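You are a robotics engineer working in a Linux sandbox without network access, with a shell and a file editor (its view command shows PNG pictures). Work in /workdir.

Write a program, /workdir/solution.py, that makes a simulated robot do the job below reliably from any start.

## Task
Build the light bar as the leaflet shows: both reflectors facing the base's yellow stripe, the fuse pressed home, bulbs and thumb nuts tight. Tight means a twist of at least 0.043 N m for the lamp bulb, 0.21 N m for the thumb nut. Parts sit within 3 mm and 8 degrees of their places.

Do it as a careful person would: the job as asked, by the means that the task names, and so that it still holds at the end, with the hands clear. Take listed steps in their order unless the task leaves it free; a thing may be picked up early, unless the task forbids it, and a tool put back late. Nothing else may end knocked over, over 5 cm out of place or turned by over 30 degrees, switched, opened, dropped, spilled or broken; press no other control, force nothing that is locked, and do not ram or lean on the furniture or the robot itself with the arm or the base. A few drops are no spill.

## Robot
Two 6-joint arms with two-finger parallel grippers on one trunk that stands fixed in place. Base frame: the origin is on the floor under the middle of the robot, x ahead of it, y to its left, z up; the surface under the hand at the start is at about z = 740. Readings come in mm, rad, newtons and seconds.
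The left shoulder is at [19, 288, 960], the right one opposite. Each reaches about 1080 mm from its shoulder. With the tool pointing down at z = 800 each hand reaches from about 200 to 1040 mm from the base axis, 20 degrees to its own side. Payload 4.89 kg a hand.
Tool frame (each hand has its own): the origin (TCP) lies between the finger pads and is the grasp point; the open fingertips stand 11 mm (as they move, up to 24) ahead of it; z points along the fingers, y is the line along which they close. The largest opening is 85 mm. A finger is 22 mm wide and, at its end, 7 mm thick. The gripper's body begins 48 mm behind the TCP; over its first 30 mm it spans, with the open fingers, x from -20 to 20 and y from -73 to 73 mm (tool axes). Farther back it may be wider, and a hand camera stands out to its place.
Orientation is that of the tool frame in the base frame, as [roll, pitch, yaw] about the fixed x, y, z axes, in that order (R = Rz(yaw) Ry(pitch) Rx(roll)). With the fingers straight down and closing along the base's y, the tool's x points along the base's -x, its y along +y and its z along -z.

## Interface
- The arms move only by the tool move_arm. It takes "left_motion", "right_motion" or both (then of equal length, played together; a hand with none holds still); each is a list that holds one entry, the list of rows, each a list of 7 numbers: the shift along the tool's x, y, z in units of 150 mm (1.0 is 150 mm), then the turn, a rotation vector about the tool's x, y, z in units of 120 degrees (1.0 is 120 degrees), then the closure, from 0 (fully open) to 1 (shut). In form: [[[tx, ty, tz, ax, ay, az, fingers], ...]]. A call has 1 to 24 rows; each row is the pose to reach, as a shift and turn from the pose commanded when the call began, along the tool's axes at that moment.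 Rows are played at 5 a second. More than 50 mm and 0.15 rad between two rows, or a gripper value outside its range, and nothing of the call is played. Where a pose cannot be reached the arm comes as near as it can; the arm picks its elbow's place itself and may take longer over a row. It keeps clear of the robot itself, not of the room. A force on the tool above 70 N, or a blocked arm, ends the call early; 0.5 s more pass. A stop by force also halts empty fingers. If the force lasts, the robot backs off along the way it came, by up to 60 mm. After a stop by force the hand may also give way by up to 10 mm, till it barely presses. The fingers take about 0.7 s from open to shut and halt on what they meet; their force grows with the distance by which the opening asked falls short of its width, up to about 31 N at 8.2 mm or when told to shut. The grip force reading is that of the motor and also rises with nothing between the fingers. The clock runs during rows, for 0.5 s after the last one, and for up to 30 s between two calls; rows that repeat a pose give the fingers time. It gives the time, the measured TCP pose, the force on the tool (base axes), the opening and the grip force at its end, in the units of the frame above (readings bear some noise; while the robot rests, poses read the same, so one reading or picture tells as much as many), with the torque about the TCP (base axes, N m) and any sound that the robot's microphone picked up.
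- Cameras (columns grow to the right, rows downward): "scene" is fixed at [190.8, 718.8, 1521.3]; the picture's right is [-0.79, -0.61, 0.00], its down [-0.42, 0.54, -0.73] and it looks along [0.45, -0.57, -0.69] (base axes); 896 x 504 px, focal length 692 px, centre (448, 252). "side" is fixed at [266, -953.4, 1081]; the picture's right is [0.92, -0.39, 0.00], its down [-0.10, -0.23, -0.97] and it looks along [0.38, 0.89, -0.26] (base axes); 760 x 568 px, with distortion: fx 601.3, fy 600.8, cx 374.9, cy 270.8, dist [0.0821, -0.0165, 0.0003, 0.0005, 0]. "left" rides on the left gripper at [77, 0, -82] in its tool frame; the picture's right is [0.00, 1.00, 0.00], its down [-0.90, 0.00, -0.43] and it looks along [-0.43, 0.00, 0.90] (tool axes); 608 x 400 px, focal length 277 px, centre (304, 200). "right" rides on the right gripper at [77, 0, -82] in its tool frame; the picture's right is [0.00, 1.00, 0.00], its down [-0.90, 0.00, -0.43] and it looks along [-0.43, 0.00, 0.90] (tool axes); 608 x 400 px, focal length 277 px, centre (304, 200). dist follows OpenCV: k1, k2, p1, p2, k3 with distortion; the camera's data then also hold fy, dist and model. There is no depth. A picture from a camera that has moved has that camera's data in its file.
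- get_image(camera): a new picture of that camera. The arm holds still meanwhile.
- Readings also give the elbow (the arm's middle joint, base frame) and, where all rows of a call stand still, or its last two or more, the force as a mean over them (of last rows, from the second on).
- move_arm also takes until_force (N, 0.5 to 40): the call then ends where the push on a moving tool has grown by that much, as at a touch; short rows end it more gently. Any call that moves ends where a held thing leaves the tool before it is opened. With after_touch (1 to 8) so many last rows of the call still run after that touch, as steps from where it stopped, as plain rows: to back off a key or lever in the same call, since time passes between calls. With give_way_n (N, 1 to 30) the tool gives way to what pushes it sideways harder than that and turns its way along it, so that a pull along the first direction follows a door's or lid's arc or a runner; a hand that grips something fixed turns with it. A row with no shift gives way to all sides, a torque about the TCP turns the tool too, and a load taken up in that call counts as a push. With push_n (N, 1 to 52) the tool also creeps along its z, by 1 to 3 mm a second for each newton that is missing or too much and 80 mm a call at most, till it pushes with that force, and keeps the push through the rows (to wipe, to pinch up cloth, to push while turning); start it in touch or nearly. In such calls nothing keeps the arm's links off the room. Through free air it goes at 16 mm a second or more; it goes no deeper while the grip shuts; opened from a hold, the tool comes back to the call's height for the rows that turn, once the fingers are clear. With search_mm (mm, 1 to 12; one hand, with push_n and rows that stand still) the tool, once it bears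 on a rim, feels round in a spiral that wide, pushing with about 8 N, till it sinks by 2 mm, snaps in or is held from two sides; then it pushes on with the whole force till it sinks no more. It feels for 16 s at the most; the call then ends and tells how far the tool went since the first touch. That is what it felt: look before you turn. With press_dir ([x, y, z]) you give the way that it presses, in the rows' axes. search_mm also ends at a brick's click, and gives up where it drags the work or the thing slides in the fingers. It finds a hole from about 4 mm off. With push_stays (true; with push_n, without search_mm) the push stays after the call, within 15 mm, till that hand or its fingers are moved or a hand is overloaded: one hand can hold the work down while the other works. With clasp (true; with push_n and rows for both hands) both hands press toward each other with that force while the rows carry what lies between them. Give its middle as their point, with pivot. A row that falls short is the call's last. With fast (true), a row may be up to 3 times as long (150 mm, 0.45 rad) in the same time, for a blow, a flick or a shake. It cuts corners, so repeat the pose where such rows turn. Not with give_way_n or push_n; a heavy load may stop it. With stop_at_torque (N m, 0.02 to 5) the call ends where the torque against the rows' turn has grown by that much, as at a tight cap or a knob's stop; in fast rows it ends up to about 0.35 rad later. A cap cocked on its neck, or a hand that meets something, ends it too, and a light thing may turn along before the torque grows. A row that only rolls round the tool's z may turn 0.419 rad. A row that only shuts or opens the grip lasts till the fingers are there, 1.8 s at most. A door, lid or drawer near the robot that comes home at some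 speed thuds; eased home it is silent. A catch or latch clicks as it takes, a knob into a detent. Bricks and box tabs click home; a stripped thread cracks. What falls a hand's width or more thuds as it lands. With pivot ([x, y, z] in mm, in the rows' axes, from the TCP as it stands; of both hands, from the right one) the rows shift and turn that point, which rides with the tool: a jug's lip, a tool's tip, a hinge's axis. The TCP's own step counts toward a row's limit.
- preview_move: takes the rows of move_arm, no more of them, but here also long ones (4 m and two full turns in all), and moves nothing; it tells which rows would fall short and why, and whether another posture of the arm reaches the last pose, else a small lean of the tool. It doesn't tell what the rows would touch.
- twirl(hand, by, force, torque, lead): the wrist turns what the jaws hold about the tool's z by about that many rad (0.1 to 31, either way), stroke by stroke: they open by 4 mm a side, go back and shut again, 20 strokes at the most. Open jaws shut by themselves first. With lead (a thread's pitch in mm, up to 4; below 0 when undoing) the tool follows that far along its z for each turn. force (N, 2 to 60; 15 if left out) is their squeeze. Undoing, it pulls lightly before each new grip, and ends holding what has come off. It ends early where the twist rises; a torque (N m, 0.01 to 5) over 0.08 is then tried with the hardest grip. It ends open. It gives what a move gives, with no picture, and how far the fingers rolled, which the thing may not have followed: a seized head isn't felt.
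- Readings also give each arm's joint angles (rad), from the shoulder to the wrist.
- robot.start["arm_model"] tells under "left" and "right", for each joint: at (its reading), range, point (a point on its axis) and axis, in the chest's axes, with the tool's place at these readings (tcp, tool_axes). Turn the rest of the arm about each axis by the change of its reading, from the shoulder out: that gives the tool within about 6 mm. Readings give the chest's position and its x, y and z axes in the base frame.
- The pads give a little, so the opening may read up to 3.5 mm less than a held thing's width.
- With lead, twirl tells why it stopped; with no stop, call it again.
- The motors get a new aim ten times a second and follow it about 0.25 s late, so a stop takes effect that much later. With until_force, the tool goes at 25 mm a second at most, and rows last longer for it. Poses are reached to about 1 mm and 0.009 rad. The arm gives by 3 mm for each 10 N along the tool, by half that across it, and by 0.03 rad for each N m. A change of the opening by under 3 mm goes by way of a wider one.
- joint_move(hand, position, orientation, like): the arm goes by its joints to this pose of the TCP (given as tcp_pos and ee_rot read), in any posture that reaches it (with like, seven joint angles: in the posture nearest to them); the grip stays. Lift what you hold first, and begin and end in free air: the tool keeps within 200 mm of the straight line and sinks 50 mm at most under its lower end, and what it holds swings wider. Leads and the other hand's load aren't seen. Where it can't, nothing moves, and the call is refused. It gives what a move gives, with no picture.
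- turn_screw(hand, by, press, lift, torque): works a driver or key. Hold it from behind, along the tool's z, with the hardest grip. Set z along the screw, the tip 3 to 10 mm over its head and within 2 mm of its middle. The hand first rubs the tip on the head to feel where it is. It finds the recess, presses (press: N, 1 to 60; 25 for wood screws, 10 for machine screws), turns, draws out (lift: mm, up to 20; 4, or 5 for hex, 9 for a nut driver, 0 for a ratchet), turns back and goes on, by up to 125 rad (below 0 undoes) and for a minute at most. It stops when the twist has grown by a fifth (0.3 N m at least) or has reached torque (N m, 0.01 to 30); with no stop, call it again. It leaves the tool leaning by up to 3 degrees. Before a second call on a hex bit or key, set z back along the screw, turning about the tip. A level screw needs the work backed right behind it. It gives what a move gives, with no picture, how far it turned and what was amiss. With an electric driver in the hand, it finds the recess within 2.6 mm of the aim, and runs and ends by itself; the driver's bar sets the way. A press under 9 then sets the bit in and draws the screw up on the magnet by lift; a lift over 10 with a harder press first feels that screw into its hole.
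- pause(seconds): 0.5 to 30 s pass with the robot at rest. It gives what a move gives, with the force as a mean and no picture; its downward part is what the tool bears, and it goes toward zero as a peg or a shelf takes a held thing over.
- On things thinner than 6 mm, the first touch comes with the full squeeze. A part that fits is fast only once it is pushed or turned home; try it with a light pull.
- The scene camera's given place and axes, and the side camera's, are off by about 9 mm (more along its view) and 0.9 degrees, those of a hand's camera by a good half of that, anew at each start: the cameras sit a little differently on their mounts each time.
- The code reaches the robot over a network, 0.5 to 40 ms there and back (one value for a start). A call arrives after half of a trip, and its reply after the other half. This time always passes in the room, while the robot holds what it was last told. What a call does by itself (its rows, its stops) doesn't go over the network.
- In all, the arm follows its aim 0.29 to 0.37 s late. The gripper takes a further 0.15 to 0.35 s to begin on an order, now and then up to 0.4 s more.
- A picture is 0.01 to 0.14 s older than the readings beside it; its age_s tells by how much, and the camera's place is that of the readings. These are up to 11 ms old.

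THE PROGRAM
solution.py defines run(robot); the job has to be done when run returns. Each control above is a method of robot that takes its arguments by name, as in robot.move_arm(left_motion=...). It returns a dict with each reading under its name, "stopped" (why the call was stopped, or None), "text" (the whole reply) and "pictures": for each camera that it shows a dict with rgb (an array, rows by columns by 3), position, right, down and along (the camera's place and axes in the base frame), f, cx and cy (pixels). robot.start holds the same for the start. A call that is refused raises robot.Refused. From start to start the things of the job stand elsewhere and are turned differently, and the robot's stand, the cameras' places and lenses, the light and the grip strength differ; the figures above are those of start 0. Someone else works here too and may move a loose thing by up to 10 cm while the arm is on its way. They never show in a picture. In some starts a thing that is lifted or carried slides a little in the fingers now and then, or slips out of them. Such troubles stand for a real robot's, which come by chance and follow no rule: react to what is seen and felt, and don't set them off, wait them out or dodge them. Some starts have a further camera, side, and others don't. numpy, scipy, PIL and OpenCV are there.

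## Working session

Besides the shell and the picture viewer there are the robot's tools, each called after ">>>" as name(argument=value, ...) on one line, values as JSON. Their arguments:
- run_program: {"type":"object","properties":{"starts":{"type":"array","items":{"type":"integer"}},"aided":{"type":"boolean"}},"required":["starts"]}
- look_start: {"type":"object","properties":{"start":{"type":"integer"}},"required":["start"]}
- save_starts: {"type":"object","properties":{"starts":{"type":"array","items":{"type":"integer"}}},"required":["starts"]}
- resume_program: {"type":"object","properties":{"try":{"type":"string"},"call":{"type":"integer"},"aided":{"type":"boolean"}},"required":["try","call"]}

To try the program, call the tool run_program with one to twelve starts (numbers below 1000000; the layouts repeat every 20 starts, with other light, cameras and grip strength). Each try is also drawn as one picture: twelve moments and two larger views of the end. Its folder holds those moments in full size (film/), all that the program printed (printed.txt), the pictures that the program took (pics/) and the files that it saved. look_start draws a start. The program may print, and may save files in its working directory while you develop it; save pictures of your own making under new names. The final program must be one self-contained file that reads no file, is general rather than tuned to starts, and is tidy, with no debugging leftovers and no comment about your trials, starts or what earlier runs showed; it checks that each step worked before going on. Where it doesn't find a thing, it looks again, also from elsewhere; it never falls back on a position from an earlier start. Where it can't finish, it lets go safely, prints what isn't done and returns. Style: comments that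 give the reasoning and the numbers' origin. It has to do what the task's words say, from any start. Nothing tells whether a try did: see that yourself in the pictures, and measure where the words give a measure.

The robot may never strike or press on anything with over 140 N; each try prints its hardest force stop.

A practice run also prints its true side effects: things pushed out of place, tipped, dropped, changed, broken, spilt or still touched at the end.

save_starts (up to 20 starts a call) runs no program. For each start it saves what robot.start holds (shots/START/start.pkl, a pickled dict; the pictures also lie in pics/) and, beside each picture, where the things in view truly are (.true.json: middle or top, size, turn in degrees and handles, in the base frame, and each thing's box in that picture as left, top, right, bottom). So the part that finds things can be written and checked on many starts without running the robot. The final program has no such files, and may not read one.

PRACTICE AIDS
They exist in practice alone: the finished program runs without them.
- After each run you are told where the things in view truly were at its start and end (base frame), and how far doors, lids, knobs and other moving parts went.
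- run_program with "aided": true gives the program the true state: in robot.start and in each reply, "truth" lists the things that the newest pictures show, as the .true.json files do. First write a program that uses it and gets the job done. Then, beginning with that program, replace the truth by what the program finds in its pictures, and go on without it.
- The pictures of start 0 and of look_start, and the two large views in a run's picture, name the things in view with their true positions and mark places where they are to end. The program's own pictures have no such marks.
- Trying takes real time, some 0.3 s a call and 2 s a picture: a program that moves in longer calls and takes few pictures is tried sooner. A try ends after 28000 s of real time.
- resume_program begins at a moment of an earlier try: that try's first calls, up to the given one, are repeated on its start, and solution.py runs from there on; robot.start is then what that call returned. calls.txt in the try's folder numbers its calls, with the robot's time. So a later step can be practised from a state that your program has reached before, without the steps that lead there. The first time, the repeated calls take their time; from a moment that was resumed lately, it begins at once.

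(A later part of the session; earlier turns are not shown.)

```bash
cd /workdir; cat src/a_geom.py src/b_shape.py src/c_hand.py
```

```text
import itertools
import re
from collections import namedtuple
from contextlib import suppress
from functools import cache, cached_property

import cv2
import numpy as np
from scipy.spatial.transform import Rotation

# ---------------------------------------------------------------------------
# Poses: 4 x 4 matrices, in mm and rad
# ---------------------------------------------------------------------------

deg = np.radians
norm = np.linalg.norm
EYE = np.eye(4)


def unit(v):
    return v / np.maximum(norm(v, axis=-1, keepdims=True), 1e-9)


def cross(a, b):
    """Of two single vectors; many times faster than numpy's."""
    return np.array([a[1] * b[2] - a[2] * b[1], a[2] * b[0] - a[0] * b[2], a[0] * b[1] - a[1] * b[0]])


def pose(rot=None, at=(0, 0, 0)):
    T = np.eye(4)
    if rot is not None:
        T[:3, :3] = rot
    T[:3, 3] = at
    return T


def shift(x=0.0, y=0.0, z=0.0):
    return pose(at=(x, y, z))


def turn(x=0.0, y=0.0, z=0.0):
    """The pose that turns by the rotation vector (x, y, z)."""
    return pose(cv2.Rodrigues(np.array([x, y, z], float))[0])


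def inv(T):
    return pose(T[:3, :3].T, -T[:3, :3].T @ T[:3, 3])


def apply(T, points):
    return np.asarray(points, float) @ T[:3, :3].T + T[:3, 3]


def rotvec(T):
    return Rotation.from_matrix(T[:3, :3]).as_rotvec()


def yaw_of(T):
    return np.arctan2(T[1, 0], T[0, 0])


def tilt_of(T):
    return np.arccos(np.clip(T[2, 2], -1, 1))


def wrap(angle, period=2 * np.pi):
    return (angle + period / 2) % period - period / 2


def about(point, T):
    """T carried out about a point instead of the origin."""
    return shift(*point) @ T @ shift(*-np.asarray(point, float))


def gap(A, B):
    """Distance and angle between two poses."""
    cosine = (np.sum(A[:3, :3] * B[:3, :3]) - 1) / 2
    return norm(A[:3, 3] - B[:3, 3]), np.arccos(np.clip(cosine, -1, 1))


def at_height(T, z):
    return shift(z=z - T[2, 3]) @ T


# ---------------------------------------------------------------------------
# Shapes: solids whose edges are sought in the pictures
# ---------------------------------------------------------------------------

# A solid is a stack of closed rings joined by quads; a hole is one taken away.
# Its weight tells how much its edges count in a fit.
Solid = namedtuple("Solid", "rings colour hole weight")


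def circle(r, n=24):
    a = np.arange(n) * 2 * np.pi / n
    # The corners stand a little out, so that the outline is right on average.
    return np.c_[np.cos(a), np.sin(a)] * np.reshape(r, (-1, 1)) * (1 + (np.pi / n) ** 2 / 3)


def rect(w, h, r=0.0):
    """A rectangle about the origin, with corners rounded by r."""
    corners = np.array([[1, 1], [-1, 1], [-1, -1], [1, -1]]) * [w / 2 - r, h / 2 - r]
    if not r:
        return corners
    a = (np.arange(4)[:, None] + np.linspace(0, 1, 5)) * np.pi / 2
    return (corners[:, None] + r * np.stack([np.cos(a), np.sin(a)], -1)).reshape(-1, 2)


def loft(sections, colour, at=EYE, hole=False, weight=1.0):
    """A solid through (outline, z) sections, from the bottom up."""
    rings = [apply(at, np.c_[outline, np.full(len(outline), z)]) for outline, z in sections]
    return Solid(np.array(rings), colour, hole, weight)


def prism(outline, z0, z1, colour, **options):
    return loft([(outline, z0), (outline, z1)], colour, **options)


def lathe(profile, colour, n=24, **options):
    return loft([(circle(r, n), z) for r, z in profile], colour, **options)


def faces(solid):
    """The triangles of a solid's wall, and those of its two caps, all turned outward."""
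    here, ahead = solid.rings, np.roll(solid.rings, -1, 1)
    wall = np.concatenate([np.stack(corners, 2).reshape(-1, 3, 3) for corners in
                           ((here[:-1], ahead[:-1], ahead[1:]), (here[:-1], ahead[1:], here[1:]))])
    hub = np.broadcast_to(here.mean(1, keepdims=True), here.shape)
    return wall, np.concatenate([np.stack([hub[0], ahead[0], here[0]], 1), np.stack([hub[-1], here[-1], ahead[-1]], 1)])


def areas(triangles):
    """Each triangle's normal, as long as its area."""
    return np.cross(triangles[:, 1] - triangles[:, 0], triangles[:, 2] - triangles[:, 0]) / 2


class Shape:
    """Points along the edges and on the skin of some solids, and the triangles that can hide them."""

    CREASE = np.cos(deg(50))  # flatter edges show only where they form the outline

    def __init__(self, solids, spacing=1.5):
        self.solids, self.colours = solids, np.array([solid.colour for solid in solids])
        edges, triangles, signs = [], [], []
        for number, solid in enumerate(solids):
            here, ahead = solid.rings, np.roll(solid.rings, -1, 1)
            sense = -1 if solid.hole else 1
            sides = sense * unit(np.cross(ahead[:-1] - here[:-1], here[1:] - here[:-1]))
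            axis = unit(np.cross(here[0], ahead[0]).sum(0))
            cap = np.broadcast_to(axis, here[:1].shape)
            bands = np.concatenate([-cap, sides, cap])
            for group in ((here, ahead, bands[:-1], bands[1:]),
                          (here[:-1], here[1:], sides, np.roll(sides, 1, 1))):
                rows = np.concatenate(group, -1).reshape(-1, 12)
                edges.append(np.c_[rows, np.tile([solid.weight, number], (len(rows), 1))])
            # Caps are fans of signed triangles: dents and holes then count against the rest.
            wall, caps = faces(solid)
            triangles += [wall, caps]
            signs += [np.ones(len(wall)), sense * np.sign(areas(caps) @ axis) * np.repeat([-1, 1], len(caps) // 2)]
        self.owner = np.repeat(np.arange(len(signs)) // 2, [len(s) for s in signs])
        self.whole = np.concatenate([np.full(len(s), s.min() > 0) for s in signs])
        self.triangles, self.signs = np.concatenate(triangles), np.concatenate(signs)

        edges = np.concatenate(edges)
        length = norm(edges[:, 3:6] - edges[:, :3], axis=1)
        counts = np.maximum(1, np.round(length / spacing)).astype(int)
        part = np.concatenate([(np.arange(n) + 0.5) / n for n in counts])[:, None]
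        self.length = np.repeat(length / counts, counts)
        edges = np.repeat(edges, counts, 0)
        self.points = edges[:, :3] * (1 - part) + edges[:, 3:6] * part
        self.tangents = unit(edges[:, 3:6] - edges[:, :3])
        self.normals = edges[:, 6:9], edges[:, 9:12]
        self.crease = np.sum(self.normals[0] * self.normals[1], 1) < self.CREASE
        self.weight, self.solid = edges[:, 12], edges[:, 13].astype(int)
        self.corners = np.concatenate([s.rings.reshape(-1, 3) for s in solids if not s.hole])
        self.middle = (self.corners.min(0) + self.corners.max(0)) / 2
        self.radius = norm(self.corners - self.middle, axis=1).max()

    @cached_property
    def skin(self):
        """Points strewn over the surface, one to 2.5 mm^2 in no order, with their normals and solids."""
        random = np.random.default_rng(0)
        normals = areas(self.triangles)
        size = norm(normals, axis=1) * self.whole
        pick = random.choice(len(size), int(size.sum() / 2.5), p=size / size.sum())
        points = np.einsum("nk,nki->ni", random.dirichlet((1, 1, 1), len(pick)), self.triangles[pick])
        normals, owner, keep = unit(normals[pick]), self.owner[pick], np.ones(len(pick), bool)
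        for number, solid in enumerate(self.solids):
            if solid.hole:  # a hole runs along z through the solids that are listed before it
                normals[owner == number] *= -1
                ring = solid.rings[-1, :, :2]
                inward = (np.roll(ring, -1, 0) - ring)[:, ::-1] * [-1, 1]
                keep &= (owner >= number) | np.any(points[:, :2] @ inward.T < np.sum(ring * inward, 1), 1)
        return points[keep], normals[keep], owner[keep]

    @cached_property
    def cloud(self):
        return np.concatenate([self.points, self.skin[0]])

    def facing(self, eye):
        """The edge points that would show from an eye if nothing stood before them."""
        first, second = (np.sum(n * (eye - self.points), 1) > 0 for n in self.normals)
        return np.flatnonzero(((first != second) | (self.crease & first)) & (self.weight > 0))

    def hides(self, eye, points):
        """Which points lie behind this shape, seen from an eye; all in the shape's frame."""
        hidden = np.zeros(len(points), bool)
        rays = points - eye
        reach = norm(rays, axis=1)
        rays = rays / reach[:, None]
        centre = self.middle - eye
        near = np.flatnonzero((centre @ centre - (rays @ centre) ** 2 < self.radius ** 2)
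                              & (reach > norm(centre) - self.radius))
        if not len(near):
            return hidden
        a, b, c = (self.triangles - eye).transpose(1, 0, 2)
        walls = np.cross([a, b, c], [b, c, a])
        volume = np.sum(a * walls[1], 1)
        walls = (walls * np.sign(volume)[:, None]).transpose(0, 2, 1)
        for chunk in np.array_split(near, len(near) // 100 + 1):
            u, v, w = rays[chunk] @ walls
            # A face must stand 0.4 mm before a point, so that no edge hides itself.
            hits = (u > 0) & (v > 0) & (w > 0) & (abs(volume) < (u + v + w) * (reach[chunk, None] - 0.4))
            hidden[chunk] = hits @ self.signs > 0.5
        return hidden


# ---------------------------------------------------------------------------
# The hand's build, in the tool frame (data sheet, and measured in pictures)
# ---------------------------------------------------------------------------

OPEN = 85.0
DOWN = pose(np.diag([-1.0, 1, -1]))
# The hand camera's nominal mount; its axes are the picture's right, down and along.
MOUNT = pose(Rotation.from_matrix([[0, -0.9032, -0.4293], [1, 0, 0], [0, -0.4293, 0.9032]]).as_matrix(), (77, 0, -82))


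def tool_pose(at, yaw=0.0, lean=0.0, sway=0.0):
    """The tool pointing down; lean tips the fingers away from the camera's side, sway across."""
    return shift(*at) @ turn(z=yaw) @ turn(y=-lean) @ turn(x=sway) @ DOWN


def tip_of(width):
    """How far the fingertips stand ahead of the TCP: they swing on links 57 mm long."""
    return 24.2 - 57.15 * (1 - np.sqrt(1 - (width / 114.3 - 0.094) ** 2))


def block(x, y, z):
    """A box between the given limits."""
    return prism(rect(np.ptp(x), np.ptp(y)) + [np.mean(x), np.mean(y)], *z, "black")


def finger_solids(width):
    """For each finger: its pad, its shank, its knuckle and the links behind that."""
    tip, face = tip_of(width), width / 2
    solids = []
    for side in (-1, 1):
        def section(x, y0, y1, z):
            return rect(2 * x, y1 - y0) + [0, side * (y0 + y1) / 2], z
        solids += [loft(sections, "black") for sections in (
            [section(11, face, face + 7, tip - 38), section(11, face, face + 7, tip)],
            [section(8, face, face + 13, tip - 38), section(8, face, face + 12, tip - 6)],
            [section(14, face, face + 31, tip - 44), section(14, face, face + 17, tip - 36)],
            [section(20, 5, 70, -92), section(20, face, 66 + width / 12, tip - 66),
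             section(20, face, face + 33, tip - 44)])]
    return solids


@cache
def hand_cloud(width):
    """Points on the hand at an opening, 5 mm apart: too close for a stud to pass between."""
    solids = finger_solids(width) + [
        block((-20, 20), (-40, 40), (-80, -48)), block((-32, 32), (-42, 42), (-104, -78)),
        prism(circle(42, 12), -190, -98, "black"),
        block((-56, -28), (-22, 22), (-122, -82)), block((30, 98), (-22, 22), (-125, -78))]
    points = Shape(solids, 3.0).cloud
    return points[np.unique(np.round(points / 5), axis=0, return_index=True)[1]]
```

```bash
cd /workdir; cat src/d_parts.py src/e_view.py
```

```text
# ---------------------------------------------------------------------------
# The parts, measured in close pictures. Each stands upright on its origin.
# The base's x runs along the bar, and its yellow stripe is on the -y side.
# ---------------------------------------------------------------------------

FLOOR, RIM, ROOF = 14.0, 19.1, 108.0  # heights of the base's floor and rim, and of the domes on it
POST_X, POST_TOP = 105.0, 49.5
STUD_Y, STUD_TOP = 40.0, 124.7
SOCKET, SOCKET_TOP = shift(-50, -42), 24.0
CRADLE_X, CRADLE_Y, CRADLE_TOP = 71.5, 42.5, 23.5
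DIAGONAL, HALF = turn(z=np.pi / 4), turn(z=np.pi)
ALONG_Y = turn(x=-np.pi / 2)  # lays a solid's axis along y
ALONG_X = turn(z=np.pi / 2) @ turn(x=np.pi / 2)  # lays it along x, with its outline in y and z
BOTH = (-1, 1)


def tube(outer, inner, z0, z1, colour, **options):
    return [prism(outer, z0, z1, colour, **options), prism(inner, z0, z1, colour, hole=True, **options)]


def hood(width, top, radius, foot=0.0):
    """An outline with two rounded shoulders."""
    return np.r_[[[width / 2, foot]], rect(width, 2 * top, radius)[:10], [[-width / 2, foot]]]


def base_solids():
    # The rim's and the cradles' rounded edges show as several lines, so they count for little.
    solids = [prism(rect(355, 143), 0, RIM, "black"),
              prism(rect(345.6, 133.6), FLOOR, RIM, "black", hole=True, weight=0.2),
              prism(rect(345, 133), 1, FLOOR, "black", weight=0),
              prism(rect(19, 19), FLOOR, 25.5, "black", at=DIAGONAL),
              *tube(rect(31, 12.8), rect(23, 4.7), FLOOR, SOCKET_TOP, "white", at=SOCKET, weight=2)]
    for side in BOTH:
        solids += tube(circle(10.4), circle(8), FLOOR, POST_TOP, "black", at=shift(side * POST_X), weight=2)
        solids += tube(rect(30.3, 36.2), rect(26.2, 32.1), FLOOR, CRADLE_TOP, "black",
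                       at=shift(side * CRADLE_X, CRADLE_Y), weight=0.4)
        solids += [lathe([(2.9, FLOOR), (2.9, STUD_TOP - 2), (2, STUD_TOP)], "steel", 12, at=shift(y=side * STUD_Y)),
                   prism(rect(40.6, 8), FLOOR, RIM, "black", at=shift(y=side * 62), weight=0)]
    return solids


def bush_solids():
    return tube(circle(16.3, 32), circle(11.5, 32), 0, 10, "gold")


def gear_solids():
    # The teeth, 28 mm out, make a ragged edge.
    return [prism(circle(27.4, 32), 0, 10, "white", weight=0.3), prism(circle(11.1), 0, 10, "white", hole=True),
            *(lathe([(1.9, 10), (1.9, 17), (1.1, 18)], "steel", 8, at=shift(side * 20.6), weight=2) for side in BOTH)]


def motor_solids():
    axis = shift(z=9.5) @ ALONG_Y
    return [prism(rect(24, 19, 4.5), 3.5, 27.5, "steel", at=axis), prism(rect(24, 19, 4.5), 27.5, 33.5, "black", at=axis),
            prism(circle(1, 8), -14.7, 3.5, "steel", at=axis, weight=0.3),
            prism(circle(3.8, 12), -33.5, -14.7, "gold", at=axis)]


def bulb_solids():
    return [prism(circle(6.5, 16), 0, 16, "gold"),
            lathe([(6.5, 16), (9.55, 20), (9.55, 40.5), (8.3, 45), (5.2, 48)], "white", 20)]


def reflector_solids():
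    a = deg(np.linspace(-48, 48, 11))
    spokes = np.c_[-np.sin(a), np.cos(a)]
    shell = np.r_[35.1 * spokes, 32.5 * spokes[::-1]] - [0, 15.8]
    return [*tube(rect(54, 34) + [0, 2], circle(11.4), 0, 5, "black"),
            *(prism(circle(3, 10), 0, 5, "black", at=shift(side * 20.6), hole=True) for side in BOTH),
            prism(shell, 5, 60, "steel")]


def fuse_solids():
    # Its edges are rounded, so it looks smaller than it is: 9 mm thick.
    return [prism(rect(28.5, 8.2), 10.1, 28.6, "green"), prism(rect(2, 9), 18, 20, "green", weight=0),
            *(prism(rect(7.8, 1.2), 0, 10.1, "steel", at=shift(side * 7)) for side in BOTH)]


def mirror_solids():
    # Its inside shows only as a dark square.
    return [*tube(rect(26, 26), rect(20.7, 20.7), 0, 70, "chrome"), prism(rect(20.6, 20.6), 1, 69, "dark", weight=0)]


def dome_solids(colour):
    """The closed end is at +x."""
    arch = np.r_[hood(131.2, 93.5, 10.8), hood(126.2, 91, 8.3)[::-1]]
    return [prism(arch, -75, 75, colour, at=ALONG_X),
            prism(hood(131.2, 93.5, 10.8), 72.5, 75.6, colour, at=ALONG_X, weight=0),
            prism(hood(10.2, 108.4, 2, 93.5), -28.5, 43.6, colour, at=ALONG_X)]


def cover_solids():
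    return [prism(rect(56, 140), 85.5, 88, "steel"),
            *(prism(circle(4.5, 16), 85.5, 88, "steel", at=shift(y=side * STUD_Y), hole=True) for side in BOTH),
            *(prism(rect(56, 2.5), 0, 85.5, "steel", at=shift(y=side * 68.75)) for side in BOTH),
            prism(hood(10, 100, 2, 88), -19, 19, "steel", at=ALONG_X)]


def nut_solids():
    # The ten lobes stand 0.6 mm out of this circle and in.
    return [*tube(circle(13.3), circle(3.4, 12), 5.7, 16, "black"), prism(circle(8, 12), 0, 5.7, "black", weight=0)]


def holder_solids():
    """The wooden stand, with a slot that takes the fuse and two cups that take bulbs."""
    return [prism(rect(140, 42.5), 0, 5, "wood"), *tube(rect(34, 15), rect(24.5, 6.3), 5, 15, "wood", at=shift(48.5)),
            *(solid for x in (0, -50) for solid in tube(circle(15.8), circle(7.6, 16), 5, 15, "wood", at=shift(x)))]


def leaflet_solids():
    """Its lower edge lies along y, and it leans back over its foot."""
    return [prism(rect(2, 420) + [1, 0], 0, 297, "white", at=shift(z=5.5) @ turn(y=deg(29.5))),
            prism(rect(200, 420) + [102, 0], 0, 4, "white", weight=0)]


class Kind:
    """A sort of part. It looks the same after 1 / fold of a turn about z; fold 0 means round."""

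    def __init__(self, name, solids, count=1, fold=1, steady=(EYE,), falls=()):
        self.name, self.count, self.fold = name, count, fold
        size = max(np.ptp(solid.rings) for solid in solids)
        self.shape = Shape(solids, 1.5 if size < 80 else 3.0)
        # The ways in which it may be laid down, the best first, and all in which it may be found.
        self.steady = [self.laid(way) for way in steady]
        self.rests = self.steady + [self.laid(way) for way in falls]

    def laid(self, T):
        """Turned by T and resting on the origin."""
        x, y, _ = apply(T, self.shape.middle)
        return shift(-x, -y, -self.bottom(T)) @ T

    def bottom(self, T):
        return apply(T, self.shape.corners)[:, 2].min()

    def top(self, T):
        return apply(T, self.shape.corners)[:, 2].max()


def tipped(*angles, axis="x"):
    return tuple(turn(**{axis: deg(angle)}) for angle in angles)


BASE = Kind("base", base_solids())
LEAFLET = Kind("leaflet", leaflet_solids())
HOLDER = Kind("holder", holder_solids())
BUSH = Kind("bush", bush_solids(), 2, 0)
GEAR = Kind("gear", gear_solids(), 2, 2, tipped(0, 90), tipped(165))
MOTOR = Kind("motor", motor_solids(), 2, falls=tipped(90, axis="y"))
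BULB = Kind("bulb", bulb_solids(), 2, 0, falls=tipped(90))
REFLECTOR = Kind("reflector", reflector_solids(), 2, falls=tipped(-90, 110) + tipped(-90, 90, axis="y"))
FUSE = Kind("fuse", fuse_solids(), 1, 2, tipped(90) + tipped(90, axis="y"), tipped(0, 115, 65, 180))
MIRROR = Kind("mirror", mirror_solids(), 1, 4, falls=tipped(90))
RED = Kind("red dome", dome_solids("red"))
AMBER = Kind("amber dome", dome_solids("amber"))
DOMES = RED, AMBER
COVER = Kind("cover", cover_solids(), 1, 2, falls=tipped(90) + tipped(90, axis="y"))
NUT = Kind("thumb nut", nut_solids(), 2, 0, tipped(0, 90), tipped(43, 180))
PARTS = RED, AMBER, COVER, GEAR, MOTOR, REFLECTOR, MIRROR, BUSH, BULB, NUT, FUSE
STANDS = {FUSE: [shift(48.5, 0, 5)], BULB: [shift(0, 0, 5), shift(-50, 0, 5)]}  # in the holder's frame


# ---------------------------------------------------------------------------
# Pictures, and fitting shapes to them
# ---------------------------------------------------------------------------

# Colours are taken relative to the green bench, which cancels exposure and colour cast.
# Each is one or more ranges of log(red / green), log(green / blue) and log(green).
GLARE = (0.13, 0.25), (-0.2, 0.1), (0.15, 1.0)
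COLOURS = {
    "bench": [((-0.05, 0.05), (-0.05, 0.06), (-0.25, 0.35))],
    "black": [((-0.05, 0.27), (-0.17, 0.12), (-4.0, -0.7)), ((0.14, 0.27), (-0.17, -0.05), (-1.0, -0.35))],
    "white": [((0.12, 0.25), (-0.17, 0.1), (-0.15, 1.0))],
    "steel": [((0.12, 0.25), (-0.2, -0.05), (-0.4, 1.0)), ((-0.1, 0.06), (-0.05, 0.06), (-1.3, -0.3))],
    "chrome": [((0.12, 0.32), (-0.2, 0.08), (-0.4, 1.0)), ((-0.1, 0.06), (-0.05, 0.06), (-1.3, -0.15))],
    "dark": [((-0.02, 0.34), (-0.17, 0.12), (-4.0, -0.5))],
    "gold": [((0.12, 0.35), (0.12, 1.2), (-1.0, 1.0)), ((0.35, 0.5), (0.45, 1.0), (-1.2, 0.0)), GLARE],
    "green": [((-1.5, -0.14), (0.14, 1.5), (-2.0, 0.5))],
    "red": [((0.7, 2.0), (-0.15, 0.25), (-2.5, 0.0))],
    "amber": [((0.54, 0.95), (0.35, 2.0), (-1.5, 0.3))],
    "lens": [((0.36, 2.0), (-0.15, 2.0), (-2.5, 0.3))],  # either dome, also where it is seen aslant and looks pale
    "wood": [((0.33, 0.52), (0.15, 0.5), (-1.2, 0.4))],
}
BLEND = 0.06, 0.08, 0.2  # how far beyond its range a colour fades out
SHADE = 0, 0, 0.8  # how much darker a thing can be in the hand's shadow

Edges = namedtuple("Edges", "points across offset clear span")


def disc(radius):
    span = np.arange(-int(radius), int(radius) + 1)
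    return (np.hypot(span, span[:, None]) <= radius).astype(np.uint8)


def likeness(hues, colour):
    """How well hues (last axis as in COLOURS) go with a colour, from 0 to 1."""
    best = 0
    for ranges in COLOURS[colour]:
        beyond = [(abs(hues[..., k] - (low + high) / 2) - (high - low) / 2) / BLEND[k]
                  for k, (low, high) in enumerate(ranges)]
        best = np.maximum(best, np.minimum(1 - np.maximum.reduce(beyond), 1))
    return best


class Mounting:
    """What is known of a hand camera."""

    def __init__(self):
        self.offset = EYE  # how it really sits, as a pose in its nominal frame
        self.slack = 20  # pixels by which the fingers may be off their computed place
        self.bench = np.float32([140, 168, 143])  # the bench's colour when it was last in view


class View:
    """One picture from a hand camera."""

    def __init__(self, picture, mounting, width=OPEN):
        axes = np.array([picture["right"], picture["down"], picture["along"]], float).T
        self.nominal = pose(Rotation.from_matrix(axes).as_matrix(), picture["position"])
        self.tool = self.nominal @ inv(MOUNT)
        self.mounting, self.width = mounting, width
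        self.f = float(picture["f"])
        self.centre = np.array([picture["cx"], picture["cy"]]) - 0.5  # as array indices
        self.rgb = cv2.GaussianBlur(np.ascontiguousarray(picture["rgb"], np.uint8), (0, 0), 0.5)
        some = np.float32(self.rgb[::4, ::4].reshape(-1, 3))
        r, g, b = some.T
        greenish = (g > 1.07 * r) & (g < 1.4 * r) & (g > 1.05 * b) & (g > 90)
        if greenish.mean() > 0.03:
            mounting.bench = np.median(some[greenish], 0)
        self.bench = mounting.bench
        self.mask_hand()

    def mask_hand(self):
        """Make the map that is 0 where the hand's own fingers are in the picture."""
        self.free = np.ones(self.rgb.shape[:2], np.uint8)
        for solid in finger_solids(self.width):
            corners = self.project(apply(self.tool, solid.rings.reshape(-1, 3)))
            cv2.fillConvexPoly(self.free, cv2.convexHull(np.round(corners).astype(np.int32)), 0)
        self.free = cv2.erode(self.free, disc(self.mounting.slack))

    @property
    def camera(self):
        return self.nominal @ self.mounting.offset

    def project(self, points):
        local = apply(inv(self.camera), points)
        return self.centre + self.f * local[..., :2] / np.maximum(local[..., 2:], 1.0)

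    def shows(self, pixels, margin=3):
        """Which pixels lie in the picture and clear of the hand."""
        size = np.array(self.free.shape[::-1])
        inside = np.all((pixels >= margin) & (pixels < size - 1 - margin), -1)
        index = np.clip(np.round(pixels), 0, size - 1).astype(int)
        return inside & (self.free[index[..., 1], index[..., 0]] > 0)

    def sample(self, pixels):
        grid = np.asarray(pixels, np.float32).reshape(len(pixels), -1, 2)
        values = cv2.remap(self.rgb, grid, None, cv2.INTER_CUBIC, borderMode=cv2.BORDER_REPLICATE)
        return np.float32(values).reshape(*np.shape(pixels)[:-1], 3)

    def hues(self, rgb):
        logs = np.log(np.maximum(rgb, 0) / self.bench + 0.04)
        return np.stack([logs[..., 0] - logs[..., 1], logs[..., 1] - logs[..., 2], logs[..., 1]], -1)

    def unhidden(self, points, bodies):
        """The numbers of those points that show in the picture; bodies are pairs of shape and pose."""
        index = np.flatnonzero(self.shows(self.project(points)))
        eye = self.camera[:3, 3]
        for shape, T in bodies:
            if len(index):
                back = inv(T)
                index = index[~shape.hides(apply(back, eye), apply(back, points[index]))]
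        return index

    def visible(self, shape, T, others=()):
        """The edge points that show of a shape at pose T."""
        index = shape.facing(apply(inv(T), self.camera[:3, 3]))
        return index[self.unhidden(apply(T, shape.points[index]), [(shape, T), *others])]

    def seek(self, shape, T, index, reach):
        """Look across the projected edges, up to reach pixels, for a clear change of colour.

        Gives for each point its place, the edge's normal in the picture, the offset found along it,
        how clear the edge is (0 to 1), and how many pixels of edge the point stands for.
        """
        points = apply(T, shape.points[index])
        pixels = self.project(points)
        along = self.project(points + 0.1 * shape.tangents[index] @ T[:3, :3].T) - pixels
        span = np.minimum(norm(along, axis=1) * 10 * shape.length[index], 4.0) * shape.weight[index]
        along = unit(along)
        normals = [n[index] @ T[:3, :3].T for n in shape.normals]
        inner = np.all([np.sum(n * (self.camera[:3, 3] - points), 1) > 0 for n in normals], 0)
        across = along[:, ::-1] * [-1, 1]
        across[np.sum(across * (self.project(points + 0.1 * sum(normals)) - pixels), 1) < 0] *= -1  # outward

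        steps = np.arange(-reach - 1.5, reach + 1.51, 0.5)
        strip = self.sample(pixels[:, None, None] + steps[:, None, None] * across[:, None, None]
                            + np.array([-1.0, 0, 1])[:, None] * along[:, None, None])
        profile, steps = strip.mean(2), steps[3:-3]
        change = norm(profile[:, 3:-1] - profile[:, 1:-3], axis=2)
        lengthwise = norm(strip[:, 3:-3, 2] - strip[:, 3:-3, 0], axis=2) / 2
        before, peak, after = change[:, :-2], change[:, 1:-1], change[:, 2:]
        # Grain gives changes of about 4 grey levels; an edge that runs askew is another thing's.
        clear = peak ** 2 / (peak ** 2 + 10.0 ** 2 + (2.5 * lengthwise) ** 2)
        clear *= (peak >= before) & (peak > after)

        # An outline has the part's colour on its inner side only, any other edge on both sides.
        hues, own = self.hues(profile), np.zeros(profile.shape[:2])
        colours = shape.colours[shape.solid[index]]
        for colour in set(colours):
            own[colours == colour] = likeness(hues[colours == colour], colour)
        apt = 0.2 + 0.8 * own[:, :-6] * np.where(inner[:, None], own[:, 6:], 1 - 0.6 * own[:, 6:])

        merit = clear * apt * peak ** 0.4 * np.exp(-0.5 * (steps / (0.8 * reach)) ** 2)
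        best = np.arange(len(index)), merit.argmax(1)
        bend = np.minimum(before[best] - 2 * peak[best] + after[best], -1e-6)
        offset = steps[best[1]] + np.clip(0.25 * (before[best] - after[best]) / bend, -0.25, 0.25)
        return Edges(points, across, offset, clear[best], span * np.where(inner, 0.5, 1.0))

    def slopes(self, edges):
        """By how many pixels each edge point moves along its normal for each mm in the room."""
        camera = self.camera
        local = apply(inv(camera), edges.points)
        depth = local[:, 2:]
        rate = np.c_[edges.across, -np.sum(edges.across * local[:, :2], 1, keepdims=True) / depth]
        return (rate * self.f / depth) @ camera[:3, :3].T


def trust(edges, reach):
    """Least-squares weights (1 / px^2) for edges found within a reach; outliers count for little."""
    return edges.clear * edges.span / 4 / (1 + (edges.offset / (0.6 * reach)) ** 2) ** 2 / (0.3 * reach) ** 2
```

```bash
cd /workdir; cat src/f_fit.py
```

```text
def equations(shape, T, sights, reach):
    """Least-squares terms for a shift and turn of a shape about its middle (base axes),
    followed by those for a shift and turn of the camera on its mount."""
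    H, g = np.zeros((12, 12)), np.zeros(12)
    for view, index in sights:
        edges, camera = view.seek(shape, T, index, reach), view.camera
        slopes, weights = view.slopes(edges), trust(edges, reach)
        J = np.c_[slopes, np.cross(edges.points - apply(T, shape.middle), slopes), -slopes @ camera[:3, :3],
                  -np.cross(edges.points - camera[:3, 3], slopes) @ camera[:3, :3]]
        H += J.T @ (J * weights[:, None])
        g += J.T @ (weights * edges.offset)
    return H, g


def sights_of(shape, T, views, others=()):
    """The views that show a shape, each with the edge points that it shows."""
    return [(view, index) for view in views if len(index := view.visible(shape, T, others))]


# How far a fit may take a thing from its guessed pose: mm along, and rad about, x, y and z.
LEVEL = 20, 20, 1e-3, 1e-5, 1e-5, 0.3
LOOSE = 10, 10, 5, 0.2, 0.2, 0.3


def fit(shape, T, views, spread=LEVEL, reaches=(4, 3, 2, 1.5, 1.5), others=(), axes=None):
    """Move a shape onto its edges in the pictures. The spread holds at and along the pose axes."""
    axes = shift(*apply(T, shape.middle)) if axes is None else axes
    stiffness, moved = np.diag(1 / np.square(spread)), np.zeros(6)
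    for number, reach in enumerate(reaches):
        if number % 3 == 0:
            sights = sights_of(shape, T, views, others)
        H, g = equations(shape, T, sights, reach)
        rot, lever = axes[:3, :3], apply(T, shape.middle) - axes[:3, 3]
        B = np.block([[rot, np.cross(rot.T, lever).T], [np.zeros((3, 3)), rot]])
        step = np.linalg.solve(B.T @ H[:6, :6] @ B + stiffness, B.T @ g[:6] - stiffness @ moved)
        moved += step
        T = axes @ shift(*step[:3]) @ turn(*step[3:]) @ inv(axes) @ T
    return T


def edge_match(shape, T, views, others=()):
    """The share of a shape's edges that the pictures show where they should be."""
    found, sought = 0.0, 20.0  # so that a few pixels' worth prove nothing
    for view, index in sights_of(shape, T, views, others):
        pixel = norm(view.camera[:3, 3] - apply(T, shape.middle)) / view.f
        tolerance = max(1.0, 0.7 / pixel)
        edges = view.seek(shape, T, index, round(3 * tolerance) / 2)
        found += np.sum(edges.span * edges.clear / (1 + (edges.offset / tolerance) ** 4))
        sought += edges.span.sum()
    return found / sought


def edge_span(shape, T, views, others=()):
    """How many pixels' worth of a shape's edges the pictures ought to show."""
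    return sum(view.seek(shape, T, index, 1).span.sum() for view, index in sights_of(shape, T, views, others))


def colour_match(shape, T, views, others=(), unseen=0.0):
    """The share of a shape's skin that has its proper colour in the pictures."""
    points, normals, owner = (column[:400] for column in shape.skin)
    found, sought = 10 * unseen, 10.0
    for view in views:
        facing = np.sum(normals * unit(apply(inv(T), view.camera[:3, 3]) - points), 1)
        index = np.flatnonzero(facing > 0.2)
        index = index[view.unhidden(apply(T, points[index]), [(shape, T), *others])]
        for colour in set(shape.colours[owner[index]]):
            some = index[shape.colours[owner[index]] == colour]
            hues = view.hues(view.sample(view.project(apply(T, points[some]))))
            least = 0.6 * (colour == "chrome")  # that takes on any colour around it
            found += facing[some] @ np.maximum(likeness(hues, colour), 0.8 * likeness(hues + SHADE, colour)).clip(least)
            sought += facing[some].sum()
    return found / sought


def match(shape, T, views, others=()):
    return edge_match(shape, T, views, others) * np.sqrt(colour_match(shape, T, views, others))


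def refine(kind, T, views, others=(), leeway=0.0, loose=False):
    """Fit a thing that may be some mm off a guess. Gives its pose, and how well the pictures show it there.

    One picture tells height and tilt poorly, so these are left as guessed. With loose they
    are fitted as well, and taken if they explain the pictures clearly better.
    """
    shape = kind.shape
    if not views:
        return T, 0.0
    pixel = min(norm(view.camera[:3, 3] - apply(T, shape.middle)) / view.f for view in views)
    reaches = 4, 3, 2, 1.5, 1.5
    wide = tuple(reach for reach in (16, 12, 9, 6, 6) if reach < leeway / pixel) + reaches

    def best_of(poses):
        return max(((U, match(shape, U, views, others)) for U in poses), key=lambda pair: pair[1])

    def spun(U):
        """A gear's turn shows only in its two thin pins, and a dome's only in which end is closed."""
        if kind is GEAR:
            return max((U @ turn(z=angle) for angle in deg(np.arange(-90, 90, 3))),
                       key=lambda V: edge_match(GEAR_PINS, V, views, others))
        if kind in DOMES:
            closed, other = (colour_match(DOME_END, V, views, [(shape, U), *others], 0.5) for V in (U, U @ HALF))
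            return U @ HALF if other > closed + 0.2 else U
        return U

    def fitted(spread, starts):
        poses = [fit(shape, U, views, spread, first, others) for U in starts for first in {wide, reaches}]
        return best_of([fit(shape, spun(best_of(poses)[0]), views, spread, (1.5, 1.5), others)])

    best = fitted(LEVEL, [T])
    if loose:
        U, merit = fitted(LOOSE, [T, best[0]])
        if merit - 0.07 > best[1]:
            return U, merit - 0.07
    return best


def refine_held(kind, T, view, others, point):
    """Fit a thing that is pinched at a point. Gives its pose and its match.

    Between the pads it can only slide and swing. One picture hardly tells a slide down from
    one aside, so that is considered only if the thing does not show where it should.
    """
    shape, across = kind.shape, unit(view.tool[:3, 1] * [1, 1, 0])
    axes = pose(np.array([cross(across, EYE[2]), across, EYE[2, :3]]).T, apply(T, point))

    def fitted(U, spread, reaches):
        U = fit(shape, U, [view], spread, reaches, others, axes)
        return U, match(shape, U, [view], others)

    still, merit = fitted(T, (1, 0.1, 1e-3, 1e-5, 1e-5, 0.01), (3, 2, 1.5, 1.5))
    note("held", kind.name, (inv(axes) @ still @ inv(T) @ axes)[:3, 3], round(merit, 2))
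    if merit > 0.4 and alike(kind, still, T, 1.0, deg(2)):
        return still, merit
    starts = (axes @ shift(x, 0, z) @ turn(y=deg(swing)) @ inv(axes) @ T
              for x, z, swing in itertools.product((-3, 0, 3), (0, -4), (-8, 0, 8)))
    slid, better = max((fitted(U, (1, 0.1, 1, 1e-5, 0.04, 0.01), (6, 4, 3, 2, 1.5, 1.5)) for U in starts),
                       key=lambda pair: pair[1] - gap(pair[0], T)[0] / 200)
    note("slid?", (inv(axes) @ slid @ inv(T) @ axes)[:3, 3], np.degrees(rotvec(inv(axes) @ slid @ inv(T) @ axes)), round(better, 2))
    if alike(kind, still, T, 1.0, deg(2)) and better < merit + 0.1:
        return still, merit
    return slid, better


def best_views(shape, T, views, others=(), count=5):
    """Those views that show the most of a shape, and from nearest."""
    points = apply(T, shape.skin[0][:12])
    merits = [len(view.unhidden(points, others)) / norm(view.camera[:3, 3] - points[0]) for view in views]
    return [views[k] for k in np.argsort(merits)[::-1][:count] if merits[k] > 0]


DOME_END = Shape([prism(rect(80, 40) + [0, 25], 76, 76.1, "lens", at=ALONG_X)])
GEAR_PINS = Shape(GEAR.shape.solids[2:])
BASE_OUTLINE = Shape([BASE.shape.solids[0], prism(rect(31, 12.8), RIM, SOCKET_TOP, "white", at=SOCKET)], 4.0)


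def fit_mounting(views, base):
    """Find how a camera sits on its hand, from its views of the base from all round. Gives the base's pose."""
    mounting = views[0].mounting
    stiffness = np.diag(1 / np.square([10, 10, 1e-3, 1e-6, 1e-6, 0.1, 5, 5, 5, 0.01, 0.01, 0.01]))
    # The base's many inner edges could be mistaken for each other, so the bare outline comes first.
    for shape, reaches in ((BASE_OUTLINE, (20, 14, 10, 7, 5, 3, 2)), (BASE.shape, (2, 1.5, 1.5, 1, 1))):
        for reach in reaches:
            H, g = equations(shape, base, sights_of(shape, base, views), reach)
            step = np.linalg.solve(H + stiffness, g)
            base = shift(*step[:3]) @ about(apply(base, shape.middle), turn(*step[3:6])) @ base
            mounting.offset = mounting.offset @ shift(*step[6:9]) @ turn(*step[9:])
    mounting.slack = 3
    for view in views:
        view.mask_hand()
    return base


# ---------------------------------------------------------------------------
# Finding things
# ---------------------------------------------------------------------------

BENCH = 740.0


@cache
def stencil(kind, rest):
    """What a lying thing looks like from above: for each colour and height, points with weights.
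    They count for it on its upper faces, and against it just outside its outline."""
    shape, T = kind.shape, kind.rests[rest]
    eye = apply(inv(T), [0, 0, 3000])
    points, normals, owner = (column[:6000] for column in shape.skin)
    up = np.flatnonzero(normals @ T[2, :3] > 0.3)
    up = up[~shape.hides(eye, points[up])]
    rim = shape.facing(eye)
    outward = unit((sum(shape.normals)[rim] @ T[:3, :3].T) * [1, 1, 0])
    halo = apply(T, shape.points[rim]) + max(4, shape.radius / 15) * outward
    outside = ~shape.hides(eye, apply(inv(T), halo * [1, 1, 0] - [0, 0, 2])) & ~shape.hides(eye, shape.points[rim])
    places, weights, colours = [apply(T, points[up])], [np.full(len(up), 1 / len(up))], [shape.colours[owner[up]]]
    for colour in sorted(set(colours[0])):  # each sums to nought, so that a plain patch of it scores nothing
        beside = outside & (shape.colours[shape.solid[rim]] == colour)
        places.append(halo[beside if beside.any() else outside])
        weights.append(np.full(len(places[-1]), -np.mean(colours[0] == colour) / len(places[-1])))
        colours.append(np.full(len(places[-1]), colour))
    places, weights, colours = map(np.concatenate, (places, weights, colours))
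    colours[np.isin(colours, ("steel", "chrome"))] = "white"  # from above they mirror the ceiling
    step = 5 if shape.radius < 100 else 15
    levels = np.round(places[:, 2] / step) * step
    groups = {key: (colours == key[0]) & (levels == key[1]) for key in set(zip(colours, levels)) if key[1] < 115}
    return {key: (places[some, :2], weights[some]) for key, some in groups.items() if abs(weights[some]).sum() > 0.004}


class Chart:
    """A patch of the bench, with the colours from several pictures laid over level planes above it.
    At a surface's true height the pictures agree; at other heights they blur."""

    def __init__(self, views, low, high, cell=2.0):
        self.views, self.low, self.cell = views, np.array(low, float), cell
        self.size = tuple(np.ceil((high - self.low) / cell).astype(int))
        self.tints, self.seen, self.layers = {}, {}, {}

    def laid(self, pictures, height):
        total = np.zeros(self.size[::-1], np.float32)
        plane = np.array([[self.cell, 0, self.low[0]], [0, self.cell, self.low[1]], [0, 0, BENCH + height], [0, 0, 1]])
        for view, picture in zip(self.views, pictures):
            lens = np.array([[view.f, 0, view.centre[0]], [0, view.f, view.centre[1]], [0, 0, 1]])
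            total += cv2.warpPerspective(picture, lens @ inv(view.camera)[:3] @ plane, self.size,
                                         flags=cv2.INTER_LINEAR | cv2.WARP_INVERSE_MAP)
        return total / 255

    def layer(self, colour, height):
        if colour not in self.tints:
            self.tints[colour] = [np.uint8(255 * likeness(view.hues(view.rgb), colour)) * view.free
                                  for view in self.views]
        if height not in self.seen:
            self.seen[height] = self.laid([255 * view.free for view in self.views], height)
        if (colour, height) not in self.layers:
            share = self.laid(self.tints[colour], height) / (self.seen[height] + 0.4)
            self.layers[colour, height] = np.uint8(255 * share)
        return self.layers[colour, height] / np.float32(255)

    def outline(self):
        """The corners of the bench top, as far as it lies in the patch."""
        green = cv2.morphologyEx(np.uint8(self.layer("bench", 0) > 0.4), cv2.MORPH_OPEN, disc(3))
        contour = max(cv2.findContours(green, cv2.RETR_EXTERNAL, cv2.CHAIN_APPROX_SIMPLE)[0], key=cv2.contourArea)
        return np.float32(self.low + self.cell * cv2.convexHull(contour)[:, 0])

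    def guesses(self, kind, rests, count, allowed=lambda kind, T: True, ground=0):
        """The likeliest rough poses of a kind of thing, among those that a test allows."""
        half = int(1.1 * kind.shape.radius / self.cell) + 4
        peaks = []
        for rest in rests:
            fold = kind.fold if abs(kind.rests[rest][2, 2]) > 0.999 else 1
            yaws = np.arange(0, 360 / fold, 15 if kind.shape.radius < 60 else 6) if fold else [0]
            for yaw in deg(yaws):
                score = 0
                for (colour, level), (points, weights) in stencil(kind, rest).items():
                    cells = np.round(points @ turn(z=yaw)[:2, :2].T / self.cell).astype(int) + half
                    kernel = np.zeros((2 * half + 1,) * 2, np.float32)
                    np.add.at(kernel, (cells[:, 1], cells[:, 0]), weights)
                    score += cv2.filter2D(self.layer(colour, level + ground), -1, kernel, borderType=cv2.BORDER_CONSTANT)
                rows, columns = np.nonzero((score > 0.1) & (score == cv2.dilate(score, np.ones((9, 9)))))
                peaks += [(score[row, column], self.low + self.cell * np.array([column, row]), yaw, rest)
                          for row, column in zip(rows, columns)]
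        poses = []
        for _, place, yaw, rest in sorted(peaks, key=lambda peak: -peak[0]):
            T = shift(*place, BENCH + ground) @ turn(z=yaw) @ kind.rests[rest]
            if not any(alike(kind, T, U, 12, deg(35)) for U in poses) and allowed(kind, T):
                poses.append(T)
                if len(poses) == count:
                    break
        return poses


def twins(kind, T, steps=12):
    """The poses that cannot be told from T; for a round thing, so many of them."""
    count = kind.fold or steps
    return [T @ turn(z=2 * np.pi * k / count) for k in range(count)]


def alike(kind, A, B, distance, angle):
    if norm(apply(A, kind.shape.middle) - apply(B, kind.shape.middle)) > distance:
        return False
    return (min(gap(A, U)[1] for U in twins(kind, B)) if kind.fold else tilt_of(inv(A) @ B)) <= angle
```

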